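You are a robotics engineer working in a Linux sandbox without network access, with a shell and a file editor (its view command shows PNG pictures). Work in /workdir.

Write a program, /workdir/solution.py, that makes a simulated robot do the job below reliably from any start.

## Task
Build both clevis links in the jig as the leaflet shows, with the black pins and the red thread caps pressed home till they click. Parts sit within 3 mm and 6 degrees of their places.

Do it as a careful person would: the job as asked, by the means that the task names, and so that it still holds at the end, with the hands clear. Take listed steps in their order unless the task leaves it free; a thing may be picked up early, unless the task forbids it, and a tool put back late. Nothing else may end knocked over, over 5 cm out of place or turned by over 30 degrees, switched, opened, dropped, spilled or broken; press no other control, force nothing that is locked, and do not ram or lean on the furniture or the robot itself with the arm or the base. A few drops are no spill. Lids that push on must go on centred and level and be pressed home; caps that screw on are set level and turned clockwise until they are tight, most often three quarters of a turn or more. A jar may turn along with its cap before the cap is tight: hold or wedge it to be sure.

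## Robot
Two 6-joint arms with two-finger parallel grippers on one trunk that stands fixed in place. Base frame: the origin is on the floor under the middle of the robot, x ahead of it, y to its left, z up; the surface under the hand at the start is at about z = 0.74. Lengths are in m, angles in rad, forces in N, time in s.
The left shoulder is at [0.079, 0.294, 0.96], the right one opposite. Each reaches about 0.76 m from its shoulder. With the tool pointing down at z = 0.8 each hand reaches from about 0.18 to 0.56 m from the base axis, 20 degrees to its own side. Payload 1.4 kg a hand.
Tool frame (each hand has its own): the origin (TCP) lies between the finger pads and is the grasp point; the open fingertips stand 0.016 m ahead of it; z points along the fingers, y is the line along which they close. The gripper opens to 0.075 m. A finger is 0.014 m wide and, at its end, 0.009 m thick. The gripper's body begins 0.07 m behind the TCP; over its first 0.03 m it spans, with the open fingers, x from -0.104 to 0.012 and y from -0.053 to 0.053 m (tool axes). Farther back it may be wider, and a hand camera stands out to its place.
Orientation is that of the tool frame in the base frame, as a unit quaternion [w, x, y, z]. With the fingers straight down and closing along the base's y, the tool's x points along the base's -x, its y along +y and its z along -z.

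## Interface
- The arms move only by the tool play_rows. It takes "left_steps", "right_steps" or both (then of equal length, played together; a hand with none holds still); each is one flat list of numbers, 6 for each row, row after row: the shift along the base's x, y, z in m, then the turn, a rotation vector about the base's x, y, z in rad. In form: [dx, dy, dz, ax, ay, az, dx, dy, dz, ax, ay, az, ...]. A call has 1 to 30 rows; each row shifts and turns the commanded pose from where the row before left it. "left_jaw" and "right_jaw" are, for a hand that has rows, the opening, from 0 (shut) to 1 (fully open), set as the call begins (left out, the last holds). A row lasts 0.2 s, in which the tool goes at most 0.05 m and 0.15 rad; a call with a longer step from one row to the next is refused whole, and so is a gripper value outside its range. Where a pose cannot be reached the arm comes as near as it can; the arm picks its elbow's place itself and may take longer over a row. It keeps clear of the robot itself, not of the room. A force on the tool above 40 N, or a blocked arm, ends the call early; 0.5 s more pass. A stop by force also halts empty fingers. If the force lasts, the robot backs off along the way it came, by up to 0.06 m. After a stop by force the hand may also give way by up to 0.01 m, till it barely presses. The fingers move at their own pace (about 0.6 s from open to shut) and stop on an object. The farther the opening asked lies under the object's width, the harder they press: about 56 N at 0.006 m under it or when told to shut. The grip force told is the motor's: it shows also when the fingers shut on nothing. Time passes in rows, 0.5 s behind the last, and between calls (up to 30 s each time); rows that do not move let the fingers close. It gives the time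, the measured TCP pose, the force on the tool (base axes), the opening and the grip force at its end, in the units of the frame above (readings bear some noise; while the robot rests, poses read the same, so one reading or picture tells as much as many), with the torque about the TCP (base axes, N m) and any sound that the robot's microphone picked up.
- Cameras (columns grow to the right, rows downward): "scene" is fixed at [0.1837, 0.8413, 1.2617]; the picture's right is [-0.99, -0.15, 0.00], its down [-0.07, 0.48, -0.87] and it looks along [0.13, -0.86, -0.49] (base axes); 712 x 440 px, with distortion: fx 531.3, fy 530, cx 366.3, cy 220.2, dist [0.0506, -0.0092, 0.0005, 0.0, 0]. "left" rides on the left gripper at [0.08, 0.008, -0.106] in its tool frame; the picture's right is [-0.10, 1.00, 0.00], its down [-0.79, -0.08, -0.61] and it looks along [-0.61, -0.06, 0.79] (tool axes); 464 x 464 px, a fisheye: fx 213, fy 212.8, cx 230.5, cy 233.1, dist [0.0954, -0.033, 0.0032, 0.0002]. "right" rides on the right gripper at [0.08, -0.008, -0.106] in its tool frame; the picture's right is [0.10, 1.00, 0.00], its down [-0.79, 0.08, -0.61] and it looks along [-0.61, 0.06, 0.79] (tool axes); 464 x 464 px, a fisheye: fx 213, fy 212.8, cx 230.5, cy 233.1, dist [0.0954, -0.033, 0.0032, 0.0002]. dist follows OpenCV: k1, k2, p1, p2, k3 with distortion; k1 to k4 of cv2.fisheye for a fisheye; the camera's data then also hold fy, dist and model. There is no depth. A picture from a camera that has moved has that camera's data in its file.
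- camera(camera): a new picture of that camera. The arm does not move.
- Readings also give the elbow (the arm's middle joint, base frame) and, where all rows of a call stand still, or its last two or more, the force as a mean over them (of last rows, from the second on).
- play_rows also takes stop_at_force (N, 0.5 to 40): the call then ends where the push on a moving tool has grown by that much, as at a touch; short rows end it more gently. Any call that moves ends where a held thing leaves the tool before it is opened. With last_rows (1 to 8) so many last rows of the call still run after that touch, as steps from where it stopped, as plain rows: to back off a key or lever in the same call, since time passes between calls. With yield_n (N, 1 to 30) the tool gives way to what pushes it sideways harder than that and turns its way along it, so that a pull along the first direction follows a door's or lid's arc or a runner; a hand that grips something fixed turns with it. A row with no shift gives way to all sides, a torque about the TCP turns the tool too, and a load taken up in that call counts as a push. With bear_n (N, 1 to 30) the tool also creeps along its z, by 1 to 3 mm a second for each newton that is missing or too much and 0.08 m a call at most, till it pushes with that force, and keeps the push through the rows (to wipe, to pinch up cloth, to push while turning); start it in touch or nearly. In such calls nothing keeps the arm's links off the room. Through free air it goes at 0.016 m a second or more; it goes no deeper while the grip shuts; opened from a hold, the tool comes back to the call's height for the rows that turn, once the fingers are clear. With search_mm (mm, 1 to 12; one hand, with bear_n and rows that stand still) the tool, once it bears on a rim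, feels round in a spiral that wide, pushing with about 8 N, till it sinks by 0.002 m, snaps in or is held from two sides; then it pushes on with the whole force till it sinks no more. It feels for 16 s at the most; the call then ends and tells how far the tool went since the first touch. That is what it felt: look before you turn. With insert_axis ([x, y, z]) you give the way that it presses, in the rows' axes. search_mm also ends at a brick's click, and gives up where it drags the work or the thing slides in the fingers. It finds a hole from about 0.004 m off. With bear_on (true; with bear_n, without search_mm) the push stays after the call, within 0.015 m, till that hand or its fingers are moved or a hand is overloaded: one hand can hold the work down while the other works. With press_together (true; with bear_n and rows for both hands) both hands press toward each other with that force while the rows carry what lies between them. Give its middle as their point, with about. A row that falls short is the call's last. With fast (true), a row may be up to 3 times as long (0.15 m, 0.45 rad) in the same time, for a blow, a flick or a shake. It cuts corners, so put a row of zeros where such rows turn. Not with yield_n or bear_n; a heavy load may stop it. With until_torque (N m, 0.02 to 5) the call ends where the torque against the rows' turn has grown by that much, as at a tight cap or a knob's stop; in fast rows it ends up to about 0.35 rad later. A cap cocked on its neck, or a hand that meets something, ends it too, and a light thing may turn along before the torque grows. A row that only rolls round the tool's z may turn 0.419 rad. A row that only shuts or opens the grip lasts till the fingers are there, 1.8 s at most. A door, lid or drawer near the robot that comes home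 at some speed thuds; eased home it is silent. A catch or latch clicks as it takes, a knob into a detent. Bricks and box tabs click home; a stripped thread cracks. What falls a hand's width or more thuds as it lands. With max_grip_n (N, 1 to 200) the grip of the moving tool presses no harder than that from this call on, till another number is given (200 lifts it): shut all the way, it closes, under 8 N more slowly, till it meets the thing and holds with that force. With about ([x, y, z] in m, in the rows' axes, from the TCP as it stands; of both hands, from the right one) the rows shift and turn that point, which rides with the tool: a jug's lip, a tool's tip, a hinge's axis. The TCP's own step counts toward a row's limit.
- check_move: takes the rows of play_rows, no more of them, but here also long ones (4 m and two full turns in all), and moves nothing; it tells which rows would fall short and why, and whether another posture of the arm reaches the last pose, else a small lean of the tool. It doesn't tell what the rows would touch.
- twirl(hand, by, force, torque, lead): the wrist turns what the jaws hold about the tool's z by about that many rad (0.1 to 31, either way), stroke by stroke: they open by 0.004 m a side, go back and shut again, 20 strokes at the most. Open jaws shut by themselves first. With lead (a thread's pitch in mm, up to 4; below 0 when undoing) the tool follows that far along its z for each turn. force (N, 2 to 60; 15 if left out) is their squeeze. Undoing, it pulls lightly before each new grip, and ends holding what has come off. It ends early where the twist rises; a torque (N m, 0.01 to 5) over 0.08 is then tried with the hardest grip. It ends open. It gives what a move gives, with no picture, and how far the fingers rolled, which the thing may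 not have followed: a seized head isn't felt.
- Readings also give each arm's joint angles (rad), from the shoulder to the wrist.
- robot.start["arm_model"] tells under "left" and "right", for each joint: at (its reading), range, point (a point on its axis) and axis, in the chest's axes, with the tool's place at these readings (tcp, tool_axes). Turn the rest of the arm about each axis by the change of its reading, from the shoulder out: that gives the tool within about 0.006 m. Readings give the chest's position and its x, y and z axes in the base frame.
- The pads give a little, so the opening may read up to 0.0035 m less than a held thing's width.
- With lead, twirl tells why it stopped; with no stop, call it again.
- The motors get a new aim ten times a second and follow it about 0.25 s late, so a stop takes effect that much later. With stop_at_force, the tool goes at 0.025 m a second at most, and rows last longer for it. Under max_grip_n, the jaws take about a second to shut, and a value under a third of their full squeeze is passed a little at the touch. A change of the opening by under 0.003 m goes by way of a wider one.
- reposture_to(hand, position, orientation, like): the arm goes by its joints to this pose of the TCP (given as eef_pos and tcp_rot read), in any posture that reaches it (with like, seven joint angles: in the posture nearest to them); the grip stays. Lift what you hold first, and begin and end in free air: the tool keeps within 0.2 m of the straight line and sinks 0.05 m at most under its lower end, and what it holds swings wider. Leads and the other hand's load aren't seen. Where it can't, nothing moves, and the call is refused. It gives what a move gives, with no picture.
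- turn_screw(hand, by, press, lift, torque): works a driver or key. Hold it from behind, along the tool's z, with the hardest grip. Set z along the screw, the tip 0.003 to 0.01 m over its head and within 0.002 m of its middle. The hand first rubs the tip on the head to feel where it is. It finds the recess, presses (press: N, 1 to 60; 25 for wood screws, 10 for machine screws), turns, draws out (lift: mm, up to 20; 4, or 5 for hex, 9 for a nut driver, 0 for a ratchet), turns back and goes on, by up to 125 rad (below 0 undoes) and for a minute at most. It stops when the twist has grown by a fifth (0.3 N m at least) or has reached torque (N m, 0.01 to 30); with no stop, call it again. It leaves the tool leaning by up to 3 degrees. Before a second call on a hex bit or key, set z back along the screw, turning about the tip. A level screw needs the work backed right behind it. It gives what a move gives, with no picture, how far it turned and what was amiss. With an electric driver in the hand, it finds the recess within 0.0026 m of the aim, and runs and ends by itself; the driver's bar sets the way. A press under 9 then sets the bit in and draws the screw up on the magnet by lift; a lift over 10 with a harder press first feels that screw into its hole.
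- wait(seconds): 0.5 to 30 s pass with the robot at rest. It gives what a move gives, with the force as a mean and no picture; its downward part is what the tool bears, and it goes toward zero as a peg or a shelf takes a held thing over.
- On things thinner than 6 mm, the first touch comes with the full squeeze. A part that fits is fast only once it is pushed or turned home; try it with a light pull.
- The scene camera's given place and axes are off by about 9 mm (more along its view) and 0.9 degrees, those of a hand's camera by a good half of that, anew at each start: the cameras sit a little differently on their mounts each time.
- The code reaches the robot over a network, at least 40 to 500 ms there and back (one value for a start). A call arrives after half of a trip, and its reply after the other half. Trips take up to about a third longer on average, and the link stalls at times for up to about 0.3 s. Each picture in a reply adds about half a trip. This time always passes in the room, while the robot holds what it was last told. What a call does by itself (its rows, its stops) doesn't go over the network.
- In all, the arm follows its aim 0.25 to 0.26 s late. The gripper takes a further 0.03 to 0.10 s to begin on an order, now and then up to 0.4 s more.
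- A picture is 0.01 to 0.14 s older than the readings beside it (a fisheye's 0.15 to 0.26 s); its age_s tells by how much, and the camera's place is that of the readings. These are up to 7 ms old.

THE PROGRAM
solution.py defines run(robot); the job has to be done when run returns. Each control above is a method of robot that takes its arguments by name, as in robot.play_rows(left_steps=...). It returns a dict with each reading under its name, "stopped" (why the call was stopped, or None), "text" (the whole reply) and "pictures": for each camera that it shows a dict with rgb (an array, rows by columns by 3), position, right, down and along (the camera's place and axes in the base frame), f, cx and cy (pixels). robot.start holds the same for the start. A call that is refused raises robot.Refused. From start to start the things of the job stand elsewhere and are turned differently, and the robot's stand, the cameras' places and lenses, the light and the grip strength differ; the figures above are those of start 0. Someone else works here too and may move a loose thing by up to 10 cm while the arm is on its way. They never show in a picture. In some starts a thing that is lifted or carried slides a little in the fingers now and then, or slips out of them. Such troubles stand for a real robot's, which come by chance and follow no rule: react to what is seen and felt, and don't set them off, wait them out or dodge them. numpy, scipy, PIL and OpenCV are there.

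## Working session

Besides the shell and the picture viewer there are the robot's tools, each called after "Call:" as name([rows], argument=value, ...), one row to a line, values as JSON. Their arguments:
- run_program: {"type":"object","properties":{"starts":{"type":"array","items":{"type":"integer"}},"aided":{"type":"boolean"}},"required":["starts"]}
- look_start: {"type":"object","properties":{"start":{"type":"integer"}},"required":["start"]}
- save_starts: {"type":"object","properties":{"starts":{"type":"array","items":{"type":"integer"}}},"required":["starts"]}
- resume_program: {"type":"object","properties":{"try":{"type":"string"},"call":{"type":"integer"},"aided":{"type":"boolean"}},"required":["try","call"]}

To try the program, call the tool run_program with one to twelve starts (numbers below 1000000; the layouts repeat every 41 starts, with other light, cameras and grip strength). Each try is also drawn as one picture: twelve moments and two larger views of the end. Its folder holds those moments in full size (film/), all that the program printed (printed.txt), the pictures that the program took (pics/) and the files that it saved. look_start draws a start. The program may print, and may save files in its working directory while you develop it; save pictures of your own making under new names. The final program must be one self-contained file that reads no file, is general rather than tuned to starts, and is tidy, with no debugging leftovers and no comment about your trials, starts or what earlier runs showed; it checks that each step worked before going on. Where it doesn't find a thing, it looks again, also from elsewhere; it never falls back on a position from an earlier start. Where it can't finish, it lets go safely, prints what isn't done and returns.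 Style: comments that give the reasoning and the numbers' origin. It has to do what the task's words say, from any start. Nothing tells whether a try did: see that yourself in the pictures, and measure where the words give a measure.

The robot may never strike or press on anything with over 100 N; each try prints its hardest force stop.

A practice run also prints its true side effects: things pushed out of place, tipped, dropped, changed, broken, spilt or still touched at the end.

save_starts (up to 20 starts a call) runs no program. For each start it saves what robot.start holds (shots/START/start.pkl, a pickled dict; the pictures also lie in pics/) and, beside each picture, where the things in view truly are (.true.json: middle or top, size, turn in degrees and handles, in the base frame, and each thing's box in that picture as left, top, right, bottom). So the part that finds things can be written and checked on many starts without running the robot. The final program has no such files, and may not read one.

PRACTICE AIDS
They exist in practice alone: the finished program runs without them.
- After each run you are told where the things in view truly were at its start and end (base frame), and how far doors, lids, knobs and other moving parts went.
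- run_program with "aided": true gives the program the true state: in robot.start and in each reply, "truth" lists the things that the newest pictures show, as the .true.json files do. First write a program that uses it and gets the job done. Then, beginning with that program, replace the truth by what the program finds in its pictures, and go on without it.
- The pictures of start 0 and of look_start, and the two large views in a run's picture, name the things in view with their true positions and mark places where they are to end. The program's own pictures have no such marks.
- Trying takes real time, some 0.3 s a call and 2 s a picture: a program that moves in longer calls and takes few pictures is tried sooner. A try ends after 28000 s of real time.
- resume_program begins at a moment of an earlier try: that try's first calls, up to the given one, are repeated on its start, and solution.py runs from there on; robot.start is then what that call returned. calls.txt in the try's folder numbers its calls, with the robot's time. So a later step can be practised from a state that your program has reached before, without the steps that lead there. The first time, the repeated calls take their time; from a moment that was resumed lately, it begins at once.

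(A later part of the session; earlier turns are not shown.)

```bash
cd /workdir; ls; wc -l src/*.py; cat build.sh
```

```text
__pycache__
build.sh
dev.py
exp
lg
pics
plot.py
runs
shots
solution.py
src
start0
tl.py
v
  153 src/10_geometry.py
  275 src/20_vision.py
   97 src/30_models.py
   85 src/35_calibration.py
   61 src/40_room.py
  166 src/45_arm.py
  119 src/50_scene.py
  260 src/55_find.py
  257 src/60_plan.py
  304 src/70_skills.py
  146 src/80_job.py
 1923 total
#!/bin/bash
# build.sh exp/eN.py : src + recorder + experiment
cd /workdir; cat src/[1-8]*.py exp/rec.py "$@" > solution.py; python3 -m py_compile solution.py
```

```bash
cd /workdir; cat src/70_skills.py src/80_job.py
```

```text
# ---------------------------------------------------------------- handling one part

PAD = np.array([0, 0, 11 * MM])             # where the pads hold, in the tool frame
# How far (mm) a part is from its seat when its leading end meets the peg, the hole or the stud.
MOUTH = {"blue": 9.3, "green": 9.3, "bush": 8.6, "pin": 29.7, "cap": 20.0}
# The chamfers catch a part from about 1.4 mm off, so these tries (mm) cover 3.5 mm round the aim.
TRIES = [(0, 0), (0, 0)] + [(r * np.cos(a), r * np.sin(a)) for r, angles in ((1.3, (0, 180, 90, 270)), (2.4, range(0, 360, 60)))
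                            for a in np.multiply(angles, DEG)]
TOP = {"blue": 4.5, "green": 4.5, "bush": 5.5, "pin": 21.5, "cap": 11.0}       # the face to press on, along z (mm)


class Load:
    """A part in a hand; H is its pose in the tool frame."""

    def __init__(self, part, H):
        self.part, self.shape, self.H, self.prior, self.match = part, part.shape, H, H, 0.0
        # The pads centre it and square it; its height is known from the table that it lay on.
        self.cov = self.scatter((1.3, 0.3, 1.0), (1, 1.2, 1.5 if part.kind in NESTS else 1))

    def scatter(self, shift, turn):
        """A covariance from deviations along the tool's axes."""
        G = inv(self.H)
        return spread(shift, turn, G[:3, :3], act(G, PAD))

    def refit(self, view):
        """Measure how the part lies in the fingers. Its distance from the camera hardly shows, so the
        fit starts from how it was gripped, unless the picture clearly says that it has slid since."""
        screens, wide = [(gripper(view.width + 2 * MM), view.tool, 0)], self.scatter((3, 0.5, 3), (3, 7, 3))
        found = fit(view, self.shape, view.tool @ self.prior, self.cov, screens, 500)
        say("held", fmt(step_between(self.H, inv(view.tool) @ found.T)), "m%.2f s%.2f l%d" % (found.match, found.support, found.length))  #dbg
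        if found.match < max(self.match - 0.15, 0.5):
            slid = fit(view, self.shape, view.tool @ self.H, wide, screens, 3000)
            say("SLID?", fmt(step_between(self.H, inv(view.tool) @ slid.T)), "m%.2f>%.2f s%.2f>%.2f" % (found.match, slid.match, found.support, slid.support))  #dbg
            if slid.match + slid.support > found.match + found.support + 0.25:
                found, self.prior = slid, inv(view.tool) @ slid.T
        if found.match > 0.45:
            self.H, self.match = inv(view.tool) @ found.T, found.match
        keep(view, self.shape, view.tool @ self.H, "held", screens)  #dbg
        return found.match > 0.45

    def shift(self, by):
        """Take the part to lie farther by this vector (tool axes) than the pictures had it."""
        self.H, self.prior = pose(by) @ self.H, pose(by) @ self.prior
        self.cov = self.cov * 0.5 + self.scatter(0.2, 0.7)

    def points(self):
        return act(self.H, np.vstack(self.shape.corners)[::3])


def base_of(seat):
    """The seat of the part that this one goes into or onto."""
    kind, nest, end = seat
    return {"bush": (nest, nest, 0), "pin": ("fork", nest, end), "cap": ("fork", nest, end)}.get(kind)


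class Worker:
    """One arm making one move."""

    def __init__(self, arm, world, move):
        self.arm, self.world, self.move, self.part, self.kind = arm, world, move, move.part, move.part.kind
        self.seat = move.place.seat
        self.load = self.picked_at = self.turn = self.view = self.jig = self.target = None

    # ---- picking up and putting down

    def approach(self):
        """Go up to the part and look at it; False if it no longer lies as the plan had it."""
        arm, world, move, part = self.arm, self.world, self.move, self.part
        planned = part.T
        arm.travel(planned @ move.G @ HOVER, world.room(), move.width + SPARE)
        view = arm.look()
        world.notice([view], around(part.middle(), 0.05))
        keep(view, part.shape, part.T, "hover")  #dbg
        say("hover", fmt(step_between(planned, part.T)), part.seen_in is view)  #dbg
        if part.seen_in is not view or part not in world.loose:
            return False
        cost = pose_costs(world.calibration, world.room(part), arm.hand, raised(part.T @ move.G, 2 * MM)[None],
                          np.array([move.width + SPARE]))
        return np.isfinite(cost[0])

    def pick(self):
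        arm, move = self.arm, self.move
        T = self.part.T @ move.G
        arm.line(T @ pose((0, 0, -0.028)), T @ pose((0, 0, -0.02)), T, step=0.011)
        arm.settle(T)
        # Shutting, the pads move the part only along their own y and square it to themselves.
        missed = untwist(inv(arm.pose()) @ T) * (1, 0, 1, 0, 1, 0)
        arm.grip(0)
        say("width", arm.width / MM, move.width / MM, fmt(missed))  #dbg
        if not -4 * MM < arm.width - move.width < 2 * MM:
            raise Trouble(f"the fingers did not get the {self.kind}")
        self.load, self.picked_at = Load(self.part, twist(missed) @ inv(move.G)), arm.pose()
        self.world.loose.remove(self.part)
        arm.line(raised(arm.pose(), 0.022), step=0.012)
        if not self.load.refit(arm.look()):
            raise Trouble(f"the {self.kind} does not lie in the fingers as it should")

    def holding(self):
        return self.load is not None and self.arm.width > 5 * MM

    def carry(self):
        """Take the part to the start of its way in, turned as suits the hand best."""
        room, way = self.world.room(), self.move.place.way
        cost, turn = grip_costs(self.world.calibration, room, self.arm.hand, self.kind, way,
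                                Grips([(inv(self.load.H), self.move.width, 0)]), False)
        say("carry", cost, turn)  #dbg
        self.turn, self.target = TURNS[self.kind][turn[0] if np.isfinite(cost[0]) else self.move.turn], None
        self.arm.travel(self.tool_for(way[0]), room, load=self.load.points())

    def let_go(self):
        self.arm.grip(self.move.width + SPARE)
        self.load = None
        self.arm.line(raised(self.arm.pose(), 0.02), step=0.01)

    def set_down(self, T):
        """Lower the part until it rests, and leave it there; T is the tool's pose for that."""
        self.arm.line(raised(T, 4 * MM), raised(T, -2 * MM), step=0.004, learn=0)
        self.arm.relax()
        self.part.T = self.arm.pose() @ self.load.H
        self.let_go()
        self.world.loose.append(self.part)

    def put_down(self):
        self.carry()
        self.load.refit(self.arm.look())
        self.set_down(self.tool_for(self.move.place.way[-1]))
        self.part.T = self.move.place.way[-1] @ self.turn

    def put_back(self):
        """After a failure: draw the part out the way it went in, and lay it where it came from."""
        if self.target is not None:
            out = inv(self.move.place.way[-1]) @ self.move.place.way[-2]
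            self.arm.line(self.tool_for(self.target @ out), step=0.005, learn=0)
        self.arm.travel(raised(self.picked_at, 0.02), self.world.room(), load=self.load.points())
        self.set_down(self.picked_at)

    # ---- fitting a part; self.target is its seat as the last picture had it

    def tool_for(self, T, shift=(0, 0, 0)):
        """The tool's pose that puts the part at T, shifted by so many mm in that frame."""
        return T @ pose(np.multiply(shift, MM)) @ self.turn @ inv(self.load.H)

    def offset(self):
        """Where the part is, in mm from its seat."""
        return (inv(self.target) @ self.arm.pose() @ self.load.H)[:3, 3] / MM

    def sight(self, learn=False):
        """Look at the part and its seat together."""
        world, view, base = self.world, self.arm.look(), base_of(self.seat)
        jig = world.calibration.jig()
        screens = {seat: (part.shape, jig @ part.T, 1.5 * MM) for seat, part in world.seated.items()}
        if self.load:
            if not self.holding():
                raise Trouble(f"the {self.kind} has slipped out")
            self.load.refit(view)
        screens[self.seat] = self.part.shape, view.tool @ self.load.H if self.load else jig @ seat_pose(*self.seat), 1.5 * MM
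        found = sight_jig(world.calibration, view, screens.values(), learn)
        say("jig m%.2f l%d" % (found.match, found.length), fmt(step_between(world.calibration.jig(), found.T)), np.sqrt(np.diag(found.cov)[:3]) / MM)  #dbg
        self.view, self.jig = view, world.calibration.jig() if view.jig is None else view.jig
        keep(view, JIG, self.jig, "jig", screens.values())  #dbg
        self.target = self.jig @ seat_pose(*self.seat)
        if base:
            # A bar has about a degree of play on its pegs; a fork slides between its rails until it is pinned.
            part, slides = world.seated[base], self.kind == "pin" and self.load is not None
            play = spread((1.2 if slides else 0.4, 0.5, 0.2), (0.2, 0.2, 0.8))
            others = [view.gripper] + [screen for seat, screen in screens.items() if seat != base]
            found = fit(view, part.shape, self.jig @ seat_pose(*base), play, others, 500)
            say("base m%.2f l%d" % (found.match, found.length), fmt(untwist(inv(self.jig @ seat_pose(*base)) @ found.T)))  #dbg
            keep(view, part.shape, found.T, "base", others)  #dbg
            if found.match > 0.5 and found.length > 80:
                part.T = inv(self.jig) @ found.T
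            self.target = self.jig @ part.T @ inv(seat_pose(*base)) @ seat_pose(*self.seat)

    def line_up(self, shift, tolerance):
        """Bring the part to its seat, shifted so, till a picture shows it there within the tolerances (mm)."""
        for _ in range(4):
            self.arm.line(self.tool_for(self.target, shift), step=0.006, learn=0.3)
            self.sight()
            say("line_up", self.offset() - shift, fmt(step_between(self.tool_for(self.target, shift), self.arm.pose()))[3:])  #dbg
            if np.linalg.norm((self.offset() - shift) / tolerance) < 1:
                break

    def advance(self, shift):
        """Move slowly where the part may touch: the soft arm pushes with under 1 N for each mm held back."""
        self.arm.line(self.tool_for(self.target, shift), step=0.0025, learn=0)
        say("advance", np.array(shift), self.offset(), self.arm.heard)  #dbg
        return self.offset()

    def enter(self):
        """Get the part's leading end onto the pegs or the stud, or into the hole."""
        mouth = MOUTH[self.kind]
        for x, y in TRIES:
            self.line_up((x, y, mouth + 3.5), (0.9, 0.9, 4))
            depth = mouth - self.advance((x, y, mouth - 8))[2]
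            if depth > (2.5 if self.kind == "bush" else 4):
                return
            self.sight()
            # It stands on the rim, whose height is known: that tells how far from the camera it truly is.
            ray = unit(self.load.H[:3, 3] - self.world.calibration.mount(self.arm.hand)[:3, 3])
            along = ray @ self.view.tool[:3, :3].T @ self.target[:3, 2]
            farther = np.clip((mouth - 0.5 - self.offset()[2]) * along / (along ** 2 + 0.25), -2, 2)
            say("BLOCKED", self.offset(), farther)  #dbg
            self.load.shift(ray * farther * MM)
            self.advance(self.offset() * (1, 1, 0) + (0, 0, mouth + 3.5))
        raise Trouble(f"the {self.kind} does not go in")

    def clicked(self):
        """The catch snaps as it takes, and pops if it is pulled out again."""
        heard = self.arm.heard
        return max(heard.rfind("snap"), heard.rfind("click")) > heard.rfind("pop")

    def push_on(self, T, point, forces):
        """Press toward the seat with growing force, until a click."""
        for force in forces:
            if not self.clicked():
                self.arm.press(T, -self.target[:3, 2] * force, point)
                say("press", force, fmt(step_between(T, self.arm.pose())), self.arm.heard)  #dbg
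        self.arm.relax()

    def poke(self, forces):
        """Press on the part's top with the fingertips, for when the fingers that held it were in the way."""
        arm, tip = self.arm, np.array([0.5, 0, 16]) * MM
        R, top = arm.pose()[:3, :3], act(self.target, (0, 0, TOP[self.kind] * MM))
        on, back = pose(top - R @ tip, R), pose(self.target[:3, 2] * 0.014)
        arm.line(raised(back @ on, 0.02 * (self.kind == "cap")))
        arm.grip(0.006)
        arm.line(back @ on, step=0.008)
        arm.settle(back @ on)
        arm.line(on, step=0.004, learn=0)
        self.push_on(on, tip, forces)
        arm.line(back @ on, raised(back @ on, 0.015), step=0.008, learn=0)
        arm.grip(self.move.width + SPARE)

    def inspect(self):
        """How far the part that was let go lies from its seat, in mm along the seat's axes; None if it is not there."""
        self.sight()
        free = spread((3, 0.6, 0.3), (0.3, 0.3, 1)) if self.kind == "fork" else spread((0.4, 0.4, 2.5), 1.5)
        others = [(part.shape, raised(self.jig @ part.T, -2 * MM), 0) for part in self.world.seated.values()]
        found = fit(self.view, self.part.shape, self.target, free, [self.view.gripper] + others)
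        say("SEATED m%.2f l%d" % (found.match, found.length), fmt(untwist(inv(self.target) @ found.T)))  #dbg
        keep(self.view, self.part.shape, found.T, "seated", others)  #dbg
        if found.match > 0.5:
            return (inv(self.target) @ found.T)[:3, 3] / MM

    def drop_in(self):
        """A bar or a bush: the fingertips meet the work first, and it falls the last bit."""
        self.enter()
        self.push_on(self.tool_for(self.target), self.load.H[:3, 3], (2,))
        self.let_go()
        off = self.inspect()
        if off is not None and off[2] > 1.8:
            self.poke((6,))
            off = self.inspect()
        return off is not None and off[2] < 1.8

    def snap_in(self):
        """A pin or a cap. About 5 N make it click; over 12 N sideways would bend the wrist too far."""
        self.enter()
        for goal, _ in product((12, 2), range(3)):
            at = self.offset()[2]
            if at > goal + 3 and not self.clicked():
                self.advance((0, 0, max(goal, at - 14)))
        if self.offset()[2] > 9:
            raise Trouble(f"the {self.kind} sticks")
        self.push_on(self.tool_for(self.target), self.load.H[:3, 3], (5, 8, 11))
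        self.let_go()
        for _ in range(3):
            if not self.clicked() and self.inspect() is not None:
                self.poke((5, 8, 11) if self.kind == "cap" else (6, 12, 20))
        self.inspect()  #dbg
        return self.clicked()

    def slide_in(self):
        """A fork is set on the plate outside its rails, which then guide its round nose."""
        self.line_up((38, 0, 2), (4, 1.5, 3))
        for lift in (0, 1, -1.5, 2, 0, -1):
            self.line_up((30, 0, lift), (4, 1.2, 1.2))
            self.advance((12, 0, lift))
            self.sight()
            # The saddle's end stops it just past its place.
            self.advance((-5, 0, lift))
            self.sight()
            say("slid to", self.offset())  #dbg
            if self.offset()[0] < 1.2:
                break
            self.advance((32, 0, lift))
        else:
            raise Trouble("the fork does not slide on")
        self.arm.relax()
        self.let_go()
        off = self.inspect()
        return off is None or abs(off[0]) < 2.5

    def fit_in(self):
        self.carry()
        self.sight(learn=True)
        self.arm.heard = ""
        if {"fork": self.slide_in, "pin": self.snap_in, "cap": self.snap_in}.get(self.kind, self.drop_in)():
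            self.part.T = seat_pose(*self.seat)
            self.world.seated[self.seat] = self.part
        else:
            raise Trouble(f"the {self.kind} is not home")


# ---------------------------------------------------------------- the whole job

ORDER = ("blue", "green", "bush", "fork", "pin", "cap")         # the leaflet's steps
NAMES = {"blue": "bar", "green": "bar", "bush": "bush", "fork": "fork", "pin": "lock pin", "cap": "thread cap"}
SEARCH_POINTS = [(x, y, TABLE) for y in (-0.38, -0.22, -0.07, 0.07, 0.22, 0.38) for x in (0.27, 0.44, 0.62)]


def seats_of(kind):
    return [(kind, kind, 0)] if kind in NESTS else [(kind, nest, end) for nest in NESTS for end in (1, -1)]


def step_before(seat):
    kind, nest, end = seat
    return None if kind in NESTS else (nest, nest, 0) if kind == "bush" else (ORDER[ORDER.index(kind) - 1], nest, end)


class Job:
    def __init__(self, robot):
        self.robot, self.calibration = robot, Calibration()
        self.arms = {hand: Arm(robot, hand, self.calibration) for hand in HANDS}
        self.world, self.active = None, None

    def room(self):
        if self.world:
            return self.world.room()
        # Until the table has been seen, the hands keep high over it and away from its far end and sides.
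        walls = np.zeros(MAP_SIZE, np.float32)
        walls[470:] = walls[:, :200] = walls[:, -200:] = 2
        return Room([(Shape().piece(box((100, 700), (-600, 600), (740, 800))), np.eye(4))], walls)

    def park(self):
        self.arms[self.active].travel(own_side(self.active, *PARKING), self.room())

    def use(self, hand):
        """The hands cannot come within 0.2 m of each other, so one waits aside while the other works."""
        if self.active != hand:
            self.park()
        self.active = hand
        return self.arms[hand]

    def look_round(self):
        views = []
        # The hand that starts nearer the middle goes first; the other is already nearer its parking place.
        order = sorted(HANDS, key=lambda hand: abs(self.arms[hand].read[1, 3]))
        self.active = order[1]
        for hand in order:
            arm, own = self.use(hand), []
            for *place, opening in SURVEY:
                arm.travel(own_side(hand, *place), self.room(), opening)
                own.append(arm.look())
            arm.table_colour = table_colour(own)
            for view in own:
                view.balance(arm.table_colour)
            views += own
        if not calibrate(self.calibration, views):
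            raise Trouble("the jig was not found")
        self.world = World(self.calibration, views)
        self.world.notice(views)
        say("found", [part.kind for part in self.world.loose])  #dbg

    def look_at(self, point, yaw):
        """Notice what lies round a point of the table, from 0.2 m off and about along yaw."""
        options = [(turn, tilt, back) for turn in np.arange(-90, 91, 15) * DEG for tilt in np.arange(-20, 51, 10) * DEG
                   for back in (0.09, 0.13)]
        T = np.array([pose(point, tool_axes(turn, tilt)) @ pose((0.02, 0, -back)) for turn, tilt, back in options])
        room = self.room()
        costs = {hand: pose_costs(self.calibration, room, hand, T, np.full(len(T), 0.02)) + 0.8 * (hand != self.active)
                 + [abs(turn - yaw) + 2 * abs(tilt + 0.1) + 5 * back for turn, tilt, back in options]
                 + np.where(room.gap(room.wide, fingers(T, 0.02)) > 0.015, 0, np.inf) for hand in HANDS}
        hand = min(HANDS, key=lambda hand: costs[hand].min())
        if np.isfinite(costs[hand].min()):
            arm = self.use(hand)
            arm.travel(T[costs[hand].argmin()], room, 0.02)
            self.world.notice([arm.look()], around(point, 0.14))
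            say("look_at", np.array(point), hand, [part.kind for part in self.world.loose])  #dbg

    def search(self, kind, wanted, last_seen):
        """Look for missing parts: first where one was last, then all over the table, from two sides."""
        rack = [] if self.world.rack is None else [self.world.rack[:3, 3]]
        spots = [(last_seen, yaw) for yaw in (0, 1, -1) if last_seen is not None]
        for point, yaw in spots + [(point, yaw) for yaw in (-0.3, 0.9) for point in rack + SEARCH_POINTS]:
            if len(self.world.parts(kind)) >= wanted:
                break
            self.look_at(np.r_[point[:2], TABLE], yaw)

    def recover(self, worker):
        """Get the hand empty and clear, and find the part again."""
        arm, part, world = worker.arm, worker.part, self.world
        if worker.load:
            arm.relax()
        if worker.holding():
            worker.put_back()
        else:
            worker.load = None
            arm.grip(max(arm.width + 0.004, worker.move.width + SPARE))
            arm.line(arm.aloft(arm.pose(), arm.pose()[2, 3] + 0.03), step=0.015)
        where = part.middle() if part in world.loose else arm.pose()[:3, 3]
        if part in world.loose:
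            world.loose.remove(part)
        count = len(world.parts(part.kind))
        known = world.parts(part.kind)
        self.search(part.kind, count + 1, where)
        for other in world.parts(part.kind):
            if other not in known:
                other.failures = part.failures + 1

    def step(self, kind, seats):
        """One move of one part; False if there is none to make."""
        move = Planner(self.world, kind).choose(self.world.parts(kind), seats, self.active)
        if move is None:
            return False
        say("MOVE", move.goal.seat, move.hand, "cost %.1f" % move.cost, move.part.T[:3, 3], ypr(move.part.T @ move.G), "direct" if move.place.seat else "via %s" % move.place.way[-1][:3, 3])  #dbg
        worker = Worker(self.use(move.hand), self.world, move)
        try:
            if not worker.approach():
                say("REPLAN")  #dbg
                if move.part.seen_in is not worker.arm.seen:
                    self.recover(worker)
                move.part.failures += 0.3
            else:
                worker.pick()
                worker.fit_in() if move.place.seat else worker.put_down()
        except Trouble as trouble:
            say("TROUBLE", trouble)  #dbg
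            self.recover(worker)
        return True

    def build(self):
        for kind in ORDER:
            searched = False
            for _ in range(4 * len(seats_of(kind)) + 6):
                seats = [seat for seat in seats_of(kind) if seat not in self.world.seated
                         and step_before(seat) in (None, *self.world.seated)]
                if not seats:
                    break
                if not (self.world.parts(kind) and self.step(kind, seats)):
                    if searched:
                        break
                    searched = True
                    self.search(kind, len(self.world.parts(kind)) + 1, None)

    def undone(self):
        seated = self.world.seated if self.world else {}
        return [seat for kind in ORDER for seat in seats_of(kind) if seat not in seated]
```

```bash
cd /workdir; cat src/10_geometry.py src/20_vision.py
```

```text
from itertools import product

import cv2
import numpy as np
from scipy.optimize import linear_sum_assignment
from scipy.spatial import ConvexHull
from scipy.spatial.transform import Rotation

MM = 0.001
DEG = np.pi / 180
TABLE = 0.74
UP = np.array([0.0, 0.0, 1.0])
HANDS = ("left", "right")


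# ---------------------------------------------------------------- geometry

def unit(v):
    v = np.asarray(v, float)
    return v / (np.linalg.norm(v, axis=-1, keepdims=True) + 1e-12)


def rot(axis, angle):
    """Turn about x, y or z (0, 1, 2); angle may be an array."""
    angle = np.asarray(angle, float)
    R = np.zeros(angle.shape + (3, 3))
    i, j = (axis + 1) % 3, (axis + 2) % 3
    R[..., axis, axis] = 1
    R[..., i, i] = R[..., j, j] = np.cos(angle)
    R[..., j, i] = np.sin(angle)
    R[..., i, j] = -np.sin(angle)
    return R


def pose(p=(0, 0, 0), R=np.eye(3)):
    p, R = np.asarray(p, float), np.asarray(R, float)
    T = np.zeros(np.broadcast_shapes(p.shape[:-1], R.shape[:-2]) + (4, 4))
    T[..., :3, :3], T[..., :3, 3], T[..., 3, 3] = R, p, 1
    return T


def inv(T):
    R = np.swapaxes(T[..., :3, :3], -1, -2)
    return pose(-(R @ T[..., :3, 3:])[..., 0], R)


def act(T, P):
    """The points P carried by the pose T, or by each pose of a stack."""
    moved = np.asarray(P, float) @ np.swapaxes(T[..., :3, :3], -1, -2)
    return moved + (T[:3, 3] if T.ndim == 2 else T[..., None, :3, 3])


def twist(x):
    return pose(x[:3], Rotation.from_rotvec(x[3:6]).as_matrix())


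def untwist(T):
    return np.r_[T[:3, 3], Rotation.from_matrix(T[:3, :3]).as_rotvec()]


def step_between(A, B):
    """Shift and turn from pose A to pose B, in the base's axes."""
    return np.r_[B[:3, 3] - A[:3, 3], Rotation.from_matrix(B[:3, :3] @ A[:3, :3].T).as_rotvec()]


def stepped(T, step):
    return pose(T[:3, 3] + step[:3], Rotation.from_rotvec(step[3:]).as_matrix() @ T[:3, :3])


def raised(T, height):
    return pose((0, 0, height)) @ T


def heading(v):
    return np.arctan2(v[..., 1], v[..., 0])


def wrap(angle):
    return (angle + np.pi) % (2 * np.pi) - np.pi


def spread(shift, turn, axes=np.eye(3), about=(0, 0, 0)):
    """Covariance of a pose in its own frame, from deviations in mm and degrees
    along the given axes (columns), the turns being about the given point."""
    B = np.zeros((6, 6))
    B[:3, :3] = axes * np.multiply(shift, MM)
    B[3:, 3:] = axes * np.multiply(turn, DEG)
    B[:3, 3:] = np.cross(about, B[3:, 3:].T).T
    return B @ B.T


def grid(xs, ys, z):
    X, Y = np.meshgrid(xs, ys, indexing="ij")
    return np.dstack([X, Y, np.full_like(X, z)])


# ---------------------------------------------------------------- the arms' joints
# Lengths, offsets and ranges are those of robot.start["arm_model"]. The two
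# arms are mirror images. The model's third joint is fixed and is left out.

MIRROR = {"left": -1.0, "right": 1.0}
LINKS = np.array([0.264, 0.2522, 0.074])
ELBOW_ZERO = 0.2402
LEAST_BEND = 0.2        # a nearly straight elbow cannot steer outward, so that counts as a limit too
WRIST_TO_TCP = np.array([0.044, 0.0, 0.1663])
JOINT_LOW = np.array([-2.583, -1.536, 0.035, -1.536, 0.035, -2.059])
JOINT_HIGH = np.array([3.019, 2.059, 3.054, 1.536, 3.107, 2.059])
DOWN = np.diag([-1.0, 1.0, -1.0])


def shoulder(hand):
    return np.array([0.06, -0.3 * MIRROR[hand], 0.96])


def tool_axes(yaw, tilt=0.0):
    """Fingers down, the camera looking along yaw; tilt swings the tips that way."""
    return rot(2, yaw) @ rot(1, -np.asarray(tilt)) @ DOWN


def link_angles(q):
    return np.stack([q[..., 1], q[..., 1] + q[..., 2] - ELBOW_ZERO, q[..., 1:4].sum(-1)], -1)


def forward(hand, q):
    m, a = MIRROR[hand], link_angles(q)
    out, turn = 0.02 + np.sin(a) @ LINKS, m * q[..., 0]
    R = (rot(2, turn) @ rot(1, a[..., 2] - np.pi) @ rot(0, m * (np.pi / 2 - q[..., 4]))
         @ DOWN @ rot(2, m * q[..., 5]))
    wrist = np.stack([out * np.cos(turn), out * np.sin(turn), np.cos(a) @ LINKS], -1)
    return pose(shoulder(hand) + wrist + R @ WRIST_TO_TCP, R)


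def inverse(hand, T):
    """Joint angles (elbow up) for tool poses, and the least room (rad) that a joint has left."""
    m, R = MIRROR[hand], T[..., :3, :3]
    wrist = T[..., :3, 3] - R @ WRIST_TO_TCP - shoulder(hand)
    turn = heading(wrist)
    M = rot(2, -turn) @ R
    pitch = np.arctan2(M[..., 0, 2], M[..., 2, 2]) % (2 * np.pi)
    roll = np.arcsin(np.clip(M[..., 1, 2], -1, 1))
    spin = np.swapaxes(rot(1, pitch - np.pi) @ rot(0, roll) @ DOWN, -1, -2) @ M
    upper, fore, short = LINKS
    out = np.hypot(wrist[..., 0], wrist[..., 1]) - 0.02 - short * np.sin(pitch)
    up = wrist[..., 2] - short * np.cos(pitch)
    cosine = (out ** 2 + up ** 2 - upper ** 2 - fore ** 2) / (2 * upper * fore)
    bend = np.arccos(np.clip(cosine, -1, 1))
    lift = np.arctan2(out, up) - np.arctan2(fore * np.sin(bend), upper + fore * np.cos(bend))
    q = np.stack([m * turn, lift, bend + ELBOW_ZERO, pitch - lift - bend - ELBOW_ZERO,
                  np.pi / 2 - m * roll, m * heading(spin[..., 0])], -1)
    room = np.minimum(q - JOINT_LOW, JOINT_HIGH - q).min(-1)
    return q, np.minimum(room, np.where(cosine > 1, 1 - cosine, bend) - LEAST_BEND)


# ---------------------------------------------------------------- pictures

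class View:
    """A picture with its lens and its place T (columns: right, down, along)."""

    def __init__(self, picture):
        self.rgb = np.asarray(picture["rgb"], np.float32)
        u, _, vt = np.linalg.svd(np.array([picture[k] for k in ("right", "down", "along")], float).T)
        self.T = pose(picture["position"], u @ vt)
        self.f = np.array([picture["f"], picture["fy"]], float)
        # The lens data count from the picture's corner, OpenCV from the first pixel's middle.
        self.c = np.array([picture["cx"], picture["cy"]], float) - 0.5
        self.k = np.array(picture["dist"], float)
        self.cache = {}

    def balance(self, table_colour):
        """Scale the colours so that the table is a grey of 180, also where its red runs into the limit of 255."""
        rgb, clipped = self.rgb * (180 / table_colour).astype(np.float32), np.clip(self.rgb / 10 - 24.2, 0, 1)
        self.rgb = rgb + clipped * (1 - clipped[..., 2:]) * (rgb.max(-1, keepdims=True) - rgb)
        self.cache = {}

    def bent(self, angle):
        s, k = angle * angle, self.k
        return 1 + s * (k[0] + s * (k[1] + s * (k[2] + s * k[3])))

    def pixel(self, P):
        """Pixels of points given in the camera's own frame."""
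        r = np.hypot(P[..., 0], P[..., 1]) + 1e-12
        angle = np.minimum(np.arctan2(r, P[..., 2]), 1.6)
        return P[..., :2] * (angle * self.bent(angle) / r)[..., None] * self.f + self.c

    def project(self, P):
        return self.pixel((np.asarray(P, float) - self.T[:3, 3]) @ self.T[:3, :3])

    def ray(self, uv):
        n = (np.asarray(uv, float) - self.c) / self.f
        r = angle = np.hypot(n[..., 0], n[..., 1]) + 1e-12
        for _ in range(8):
            angle = r / self.bent(angle)
        own = np.concatenate([n * (np.sin(angle) / r)[..., None], np.cos(angle)[..., None]], -1)
        return own @ self.T[:3, :3].T

    def on_level(self, uv, z):
        d = self.ray(uv)
        return self.T[:3, 3] + d * ((z - self.T[2, 3]) / np.minimum(d[..., 2], -1e-3))[..., None]

    def inside(self, uv, border=6):
        """The fisheye shows a disc of about 250 px radius, cut by the frame."""
        size = np.array(self.rgb.shape[1::-1])
        return ((np.linalg.norm(uv - self.c, axis=-1) < 250 - border)
                & (uv > border).all(-1) & (uv < size - 1 - border).all(-1))

    def channel(self, weights):
        """A weighted sum of the colours, and its smoothed slopes."""
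        if weights not in self.cache:
            image = self.rgb @ np.array(weights, np.float32)
            soft = cv2.GaussianBlur(image, (0, 0), 0.9)
            self.cache[weights] = image, np.dstack(np.gradient(soft)[::-1])
        return self.cache[weights]


def sample(image, uv, how=cv2.INTER_LINEAR):
    uv = np.asarray(uv, np.float32)
    return cv2.remap(image, uv[..., 0], uv[..., 1], how, borderMode=cv2.BORDER_REPLICATE)


GREY = (0.33, 0.34, 0.33)


# ---------------------------------------------------------------- solid models

def box(xs, ys, zs):
    return np.array([(x, y, z) for x in xs for y in ys for z in zs], float)


def lathe(profile, axis=2, at=(0, 0, 0), n=24):
    """Corner points of a round body; profile lists (radius, place along the axis)."""
    a = (np.arange(n) + 0.5) * 2 * np.pi / n
    grow = 2 / (1 + np.cos(np.pi / n))      # the polygon's mean radius is then the round one
    rings = [np.c_[r * grow * np.cos(a), r * grow * np.sin(a), np.full(n, h)] for r, h in profile]
    return np.roll(np.concatenate(rings), axis - 2, axis=1) + at


class Shape:
    """Convex pieces (given in mm) and points on those of their edges that a camera can see.

    An edge's tone says how the shape's colour channel changes on crossing it into
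    the piece: +1 rises, -1 falls, 0 either way."""

    def __init__(self, channel=GREY):
        self.channel = channel
        self.planes, self.corners, self.marks = [], [], np.zeros((0, 16))

    def piece(self, points, outline=None, top=None, gap=1.5):
        """outline: tone of the piece's silhouette; top: tone of its top face's rim."""
        points = np.asarray(points, float) * MM
        hull = ConvexHull(points)
        self.planes.append(np.unique(hull.equations.round(7), axis=0))
        self.corners.append(points[hull.vertices])
        for face, (corners, neighbours) in enumerate(zip(hull.simplices, hull.neighbors)):
            for k, other in enumerate(neighbours):
                n1, n2 = hull.equations[face, :3], hull.equations[other, :3]
                rim = top is not None and max(n1[2], n2[2]) > 0.99 and n1 @ n2 < 0.85
                if other > face and n1 @ n2 < 0.9999 and (rim or outline is not None):
                    a, b = points[np.delete(corners, k)]
                    if np.cross(n1, n2) @ (b - a) < 0:
                        a, b = b, a
                    tones = top if outline is None else outline, top if rim else np.nan
                    self.line(a, b, n1, n2, tones, gap, len(self.planes) - 1)
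        return self

    def line(self, a, b, n1, n2, tones, gap, owner):
        length = np.linalg.norm(b - a)
        count = max(1, round(length / (gap * MM)))
        rest = np.r_[(b - a) / length, n1, n2, tones, length / count, owner]
        rows = [np.r_[a + (i + 0.5) / count * (b - a), rest] for i in range(count)]
        self.marks = np.vstack([self.marks] + rows)

    def wire(self, points, facing, tone, gap=1.5):
        """An edge that is seen whenever the direction `facing` looks at the camera."""
        points = np.asarray(points, float) * MM
            self.line(a, b, facing, np.zeros(3), (tone, np.nan), gap, -1)
        return self

    def ring(self, at, radius, tone, axis=2, side=1, n=20):
        points = lathe([(radius, 0)], axis, at, n)[::side]
        return self.wire(np.vstack([points, points[:1]]), np.eye(3)[axis] * side, tone)

    def joined(self):
        """Drop the edges that lie on another piece, where pieces merge into one face."""
        for i, planes in enumerate(self.planes):
            within = (self.marks[:, :3] @ planes[:, :3].T + planes[:, 3]).max(1) < 0.02 * MM
            self.marks = self.marks[~within | np.isin(self.marks[:, 15], (i, -1))]
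        return self

    def hides(self, eye, P, grow=0.0, owner=None):
        """Which of the points P lie in or behind a piece, seen from eye."""
        hidden = np.zeros(len(P), bool)
        for i, planes in enumerate(self.planes):
            start = planes[:, :3] @ eye + planes[:, 3] - grow
            rate = (P - eye) @ planes[:, :3].T
            t = -start / np.where(np.abs(rate) < 1e-12, 1e-12, rate)
            hit = np.where(rate < 0, t, 0).max(1) < np.minimum(np.where(rate < 0, 1, t).min(1), 1)
            hidden |= hit if owner is None else hit & (owner != i)
        return hidden

    def edges(self, eye):
        """Points, directions (the piece on their left), tones and lengths of the edges seen from eye."""
        m = self.marks
        front1, front2 = (((eye - m[:, :3]) * m[:, k:k + 3]).sum(1) > 0 for k in (6, 9))
        rim = front1 & front2 & ~np.isnan(m[:, 13])
        way = np.where(np.where(rim, m[:, 8] > m[:, 11], front1), 1, -1)
        tone = np.where(rim, m[:, 13], m[:, 12])
        seen = np.flatnonzero((front1 != front2) | rim)
        near = m[seen, :3] + unit(eye - m[seen, :3]) * 0.3 * MM
        seen = seen[~self.hides(eye, near, 0.0, m[seen, 15])]
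        return m[seen, :3], m[seen, 3:6] * way[seen, None], tone[seen], m[seen, 14]


# ---------------------------------------------------------------- fitting a model to a picture

class Outline:
    """The visible edges of a shape at pose T in one picture, and how they move with the pose."""

    def __init__(self, view, shape, T, screens=()):
        own = inv(view.T) @ T
        P, D, tone, length = shape.edges(inv(own)[:3, 3])
        uv = view.pixel(act(own, P))
        along = (view.pixel(act(own, P + D * 1e-4)) - uv) * 1e4
        length = length * np.linalg.norm(along, axis=1)
        keep = view.inside(uv) & (length > 0.2)
        for screen, at, grow in screens:
            keep[keep] = ~screen.hides((inv(at) @ view.T)[:3, 3], act(inv(at) @ T, P[keep]), grow)
        self.view, self.P, self.uv, self.tone = view, P[keep], uv[keep], tone[keep]
        self.length = np.minimum(length[keep], 4.0)
        self.normal = unit(along[keep])[:, ::-1] * (1, -1)
        self.image, self.slope = view.channel(shape.channel)
        moves = [np.tile(e, (len(self.P), 1)) for e in np.eye(3)] + [np.cross(e, self.P) for e in np.eye(3)]
        self.flow = np.stack([(view.pixel(act(own, self.P + 1e-5 * m)) - self.uv) * 1e5 for m in moves], -1)

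    def support(self, shifts):
        """For each trial shift of the pose, the share of the outline that lies on a like edge."""
        pick = slice(None, None, max(1, len(self.P) // 160))
        flow, weight = self.flow[pick], self.length[pick]
        uv = self.uv[pick] + (shifts @ flow.reshape(-1, 6).T).reshape(len(shifts), -1, 2)
        slope = sample(self.slope, uv)
        size = np.hypot(slope[..., 0], slope[..., 1])
        cosine = (slope * self.normal[pick].astype(np.float32)).sum(-1) / (size + 1e-3)
        cosine = np.where(self.tone[pick] == 0, np.abs(cosine), np.maximum(cosine * self.tone[pick], 0))
        return (cosine ** 4 * size / (size + 4)) @ weight / weight.sum()

    def offsets(self, reach):
        """How far along its normal each point has to go to the nearest strong edge, and that edge's slope."""
        d = np.arange(-reach - 1.5, reach + 1.6, 0.5)
        line = self.uv[:, None] + d[:, None] * self.normal[:, None]
        side = self.normal[:, None, ::-1] * (0.7, -0.7)
        p = sum(sample(self.image, line + s * side, cv2.INTER_CUBIC) for s in (-1, 0, 1)) / 3
        g = (p[:, 3:-1] - p[:, 1:-3]) / 2 + (p[:, 4:] - p[:, :-4]) / 4
        like = np.where(self.tone[:, None] == 0, np.abs(g), g * self.tone[:, None])
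        a, mid, b = like[:, :-2], like[:, 1:-1], like[:, 2:]
        height = np.where((mid >= a) & (mid > b), np.maximum(mid, 0), 0)
        where = d[3:-3] + np.clip(0.25 * (a - b) / np.minimum(a + b - 2 * mid, -1e-6), -0.5, 0.5)
        best = (np.sqrt(height) * np.exp(-0.5 * (where / (0.6 * reach)) ** 2)).argmax(1)
        rows = np.arange(len(best))
        return where[rows, best], height[rows, best] * np.sign(g[rows, best + 1])


class Fit:
    """A pose with its covariance; match is the share of the visible outline that was found."""

    def __init__(self, T, cov, match=0.0, length=0.0, support=0.0):
        self.T, self.cov, self.match, self.length, self.support = T, cov, match, length, support


def root(cov):
    values, vectors = np.linalg.eigh(cov)
    return vectors * np.sqrt(np.maximum(values, 0))


def search(view, shape, T, cov, screens=(), trials=1500):
    """The pose within the covariance whose outline lies best on the picture's edges."""
    outline = Outline(view, shape, T, screens)
    if len(outline.P) < 8:
        return T
    B, rng = root(cov), np.random.default_rng(0)
    x = np.vstack([np.zeros(6), rng.normal(size=(trials, 6)) * 1.3])
    # Later rounds scatter round the best trials, by about a pixel along each of the pose's ways.
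    _, pixels, ways = np.linalg.svd((outline.flow @ B).reshape(-1, 6) / np.sqrt(len(outline.P)),
                                    full_matrices=False)
    for width in (1.5, 0.8, 0.4, None):
        score = outline.support(x @ B.T) - 0.004 * (x * x).sum(1)
        best = x[np.argsort(-score)[:12]]
        if width:
            noise = rng.normal(size=(12 * 25, 6)) * np.minimum(width / (pixels + 1e-9), 0.5 * width)
            x = np.vstack([best, np.repeat(best, 25, 0) + noise @ ways])
    return T @ twist(B @ best[0])


def fit(view, shape, T, cov, screens=(), trials=1500, start=None):
    """Refine the expected pose T (with covariance cov) of a shape by the edges in one picture.

    screens lists (shape, pose, margin) of what may stand in the way."""
    at = search(view, shape, T, cov, screens, trials) if start is None else start
    B = root(cov)
    x = np.r_[np.linalg.lstsq(B, untwist(inv(T) @ at), rcond=1e-6)[0], 0.0]
    for reach in (3.0, 2.0, 2.0):
        outline = Outline(view, shape, T @ twist(B @ x[:6]), screens)
        if outline.length.sum() < 15:
            return Fit(T, cov)
        offset, height = outline.offsets(reach)
        # Blur moves all edges toward their dark or bright side by some 0.2 px; that is the seventh unknown.
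        J = np.c_[np.einsum("ni,nij->nj", outline.normal, outline.flow) @ B, 0.2 * np.sign(height)]
        offset = offset + J[:, :6] @ x[:6]
        # Edge points are good to about 0.3 px, and their errors hang together over some 8 px.
        trust = outline.length / 8 / 0.3 ** 2 * height ** 2 / (height ** 2 + 25)
        for _ in range(4):
            weight = trust / (1 + ((offset - J @ x) / (0.25 * reach)) ** 2)
            H = np.eye(7) + J.T @ (J * weight[:, None])
            x = np.linalg.solve(H, J.T @ (weight * offset))
    found = (np.abs(offset - J @ x) < 0.8) & (np.abs(height) > 2.5)
    return Fit(T @ twist(B @ x[:6]), B @ np.linalg.inv(H)[:6, :6] @ B.T,
               outline.length @ found / outline.length.sum(), outline.length.sum(),
               outline.support(np.zeros((1, 6)))[0])


def silhouette(view, shape, T):
    """A mask of the pixels that a shape covers."""
    mask = np.zeros(view.rgb.shape[:2], np.uint8)
    for corners in shape.corners:
        # The lens bends long edges, so points between the corners are drawn too.
        points = np.vstack([corners, ((corners[:, None] + corners) / 2).reshape(-1, 3)]) if len(corners) < 20 else corners
        hull = cv2.convexHull(np.round(view.project(act(T, points)) * 8).astype(np.int32))
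        cv2.fillConvexPoly(mask, hull, 1, shift=3)
    return mask
```

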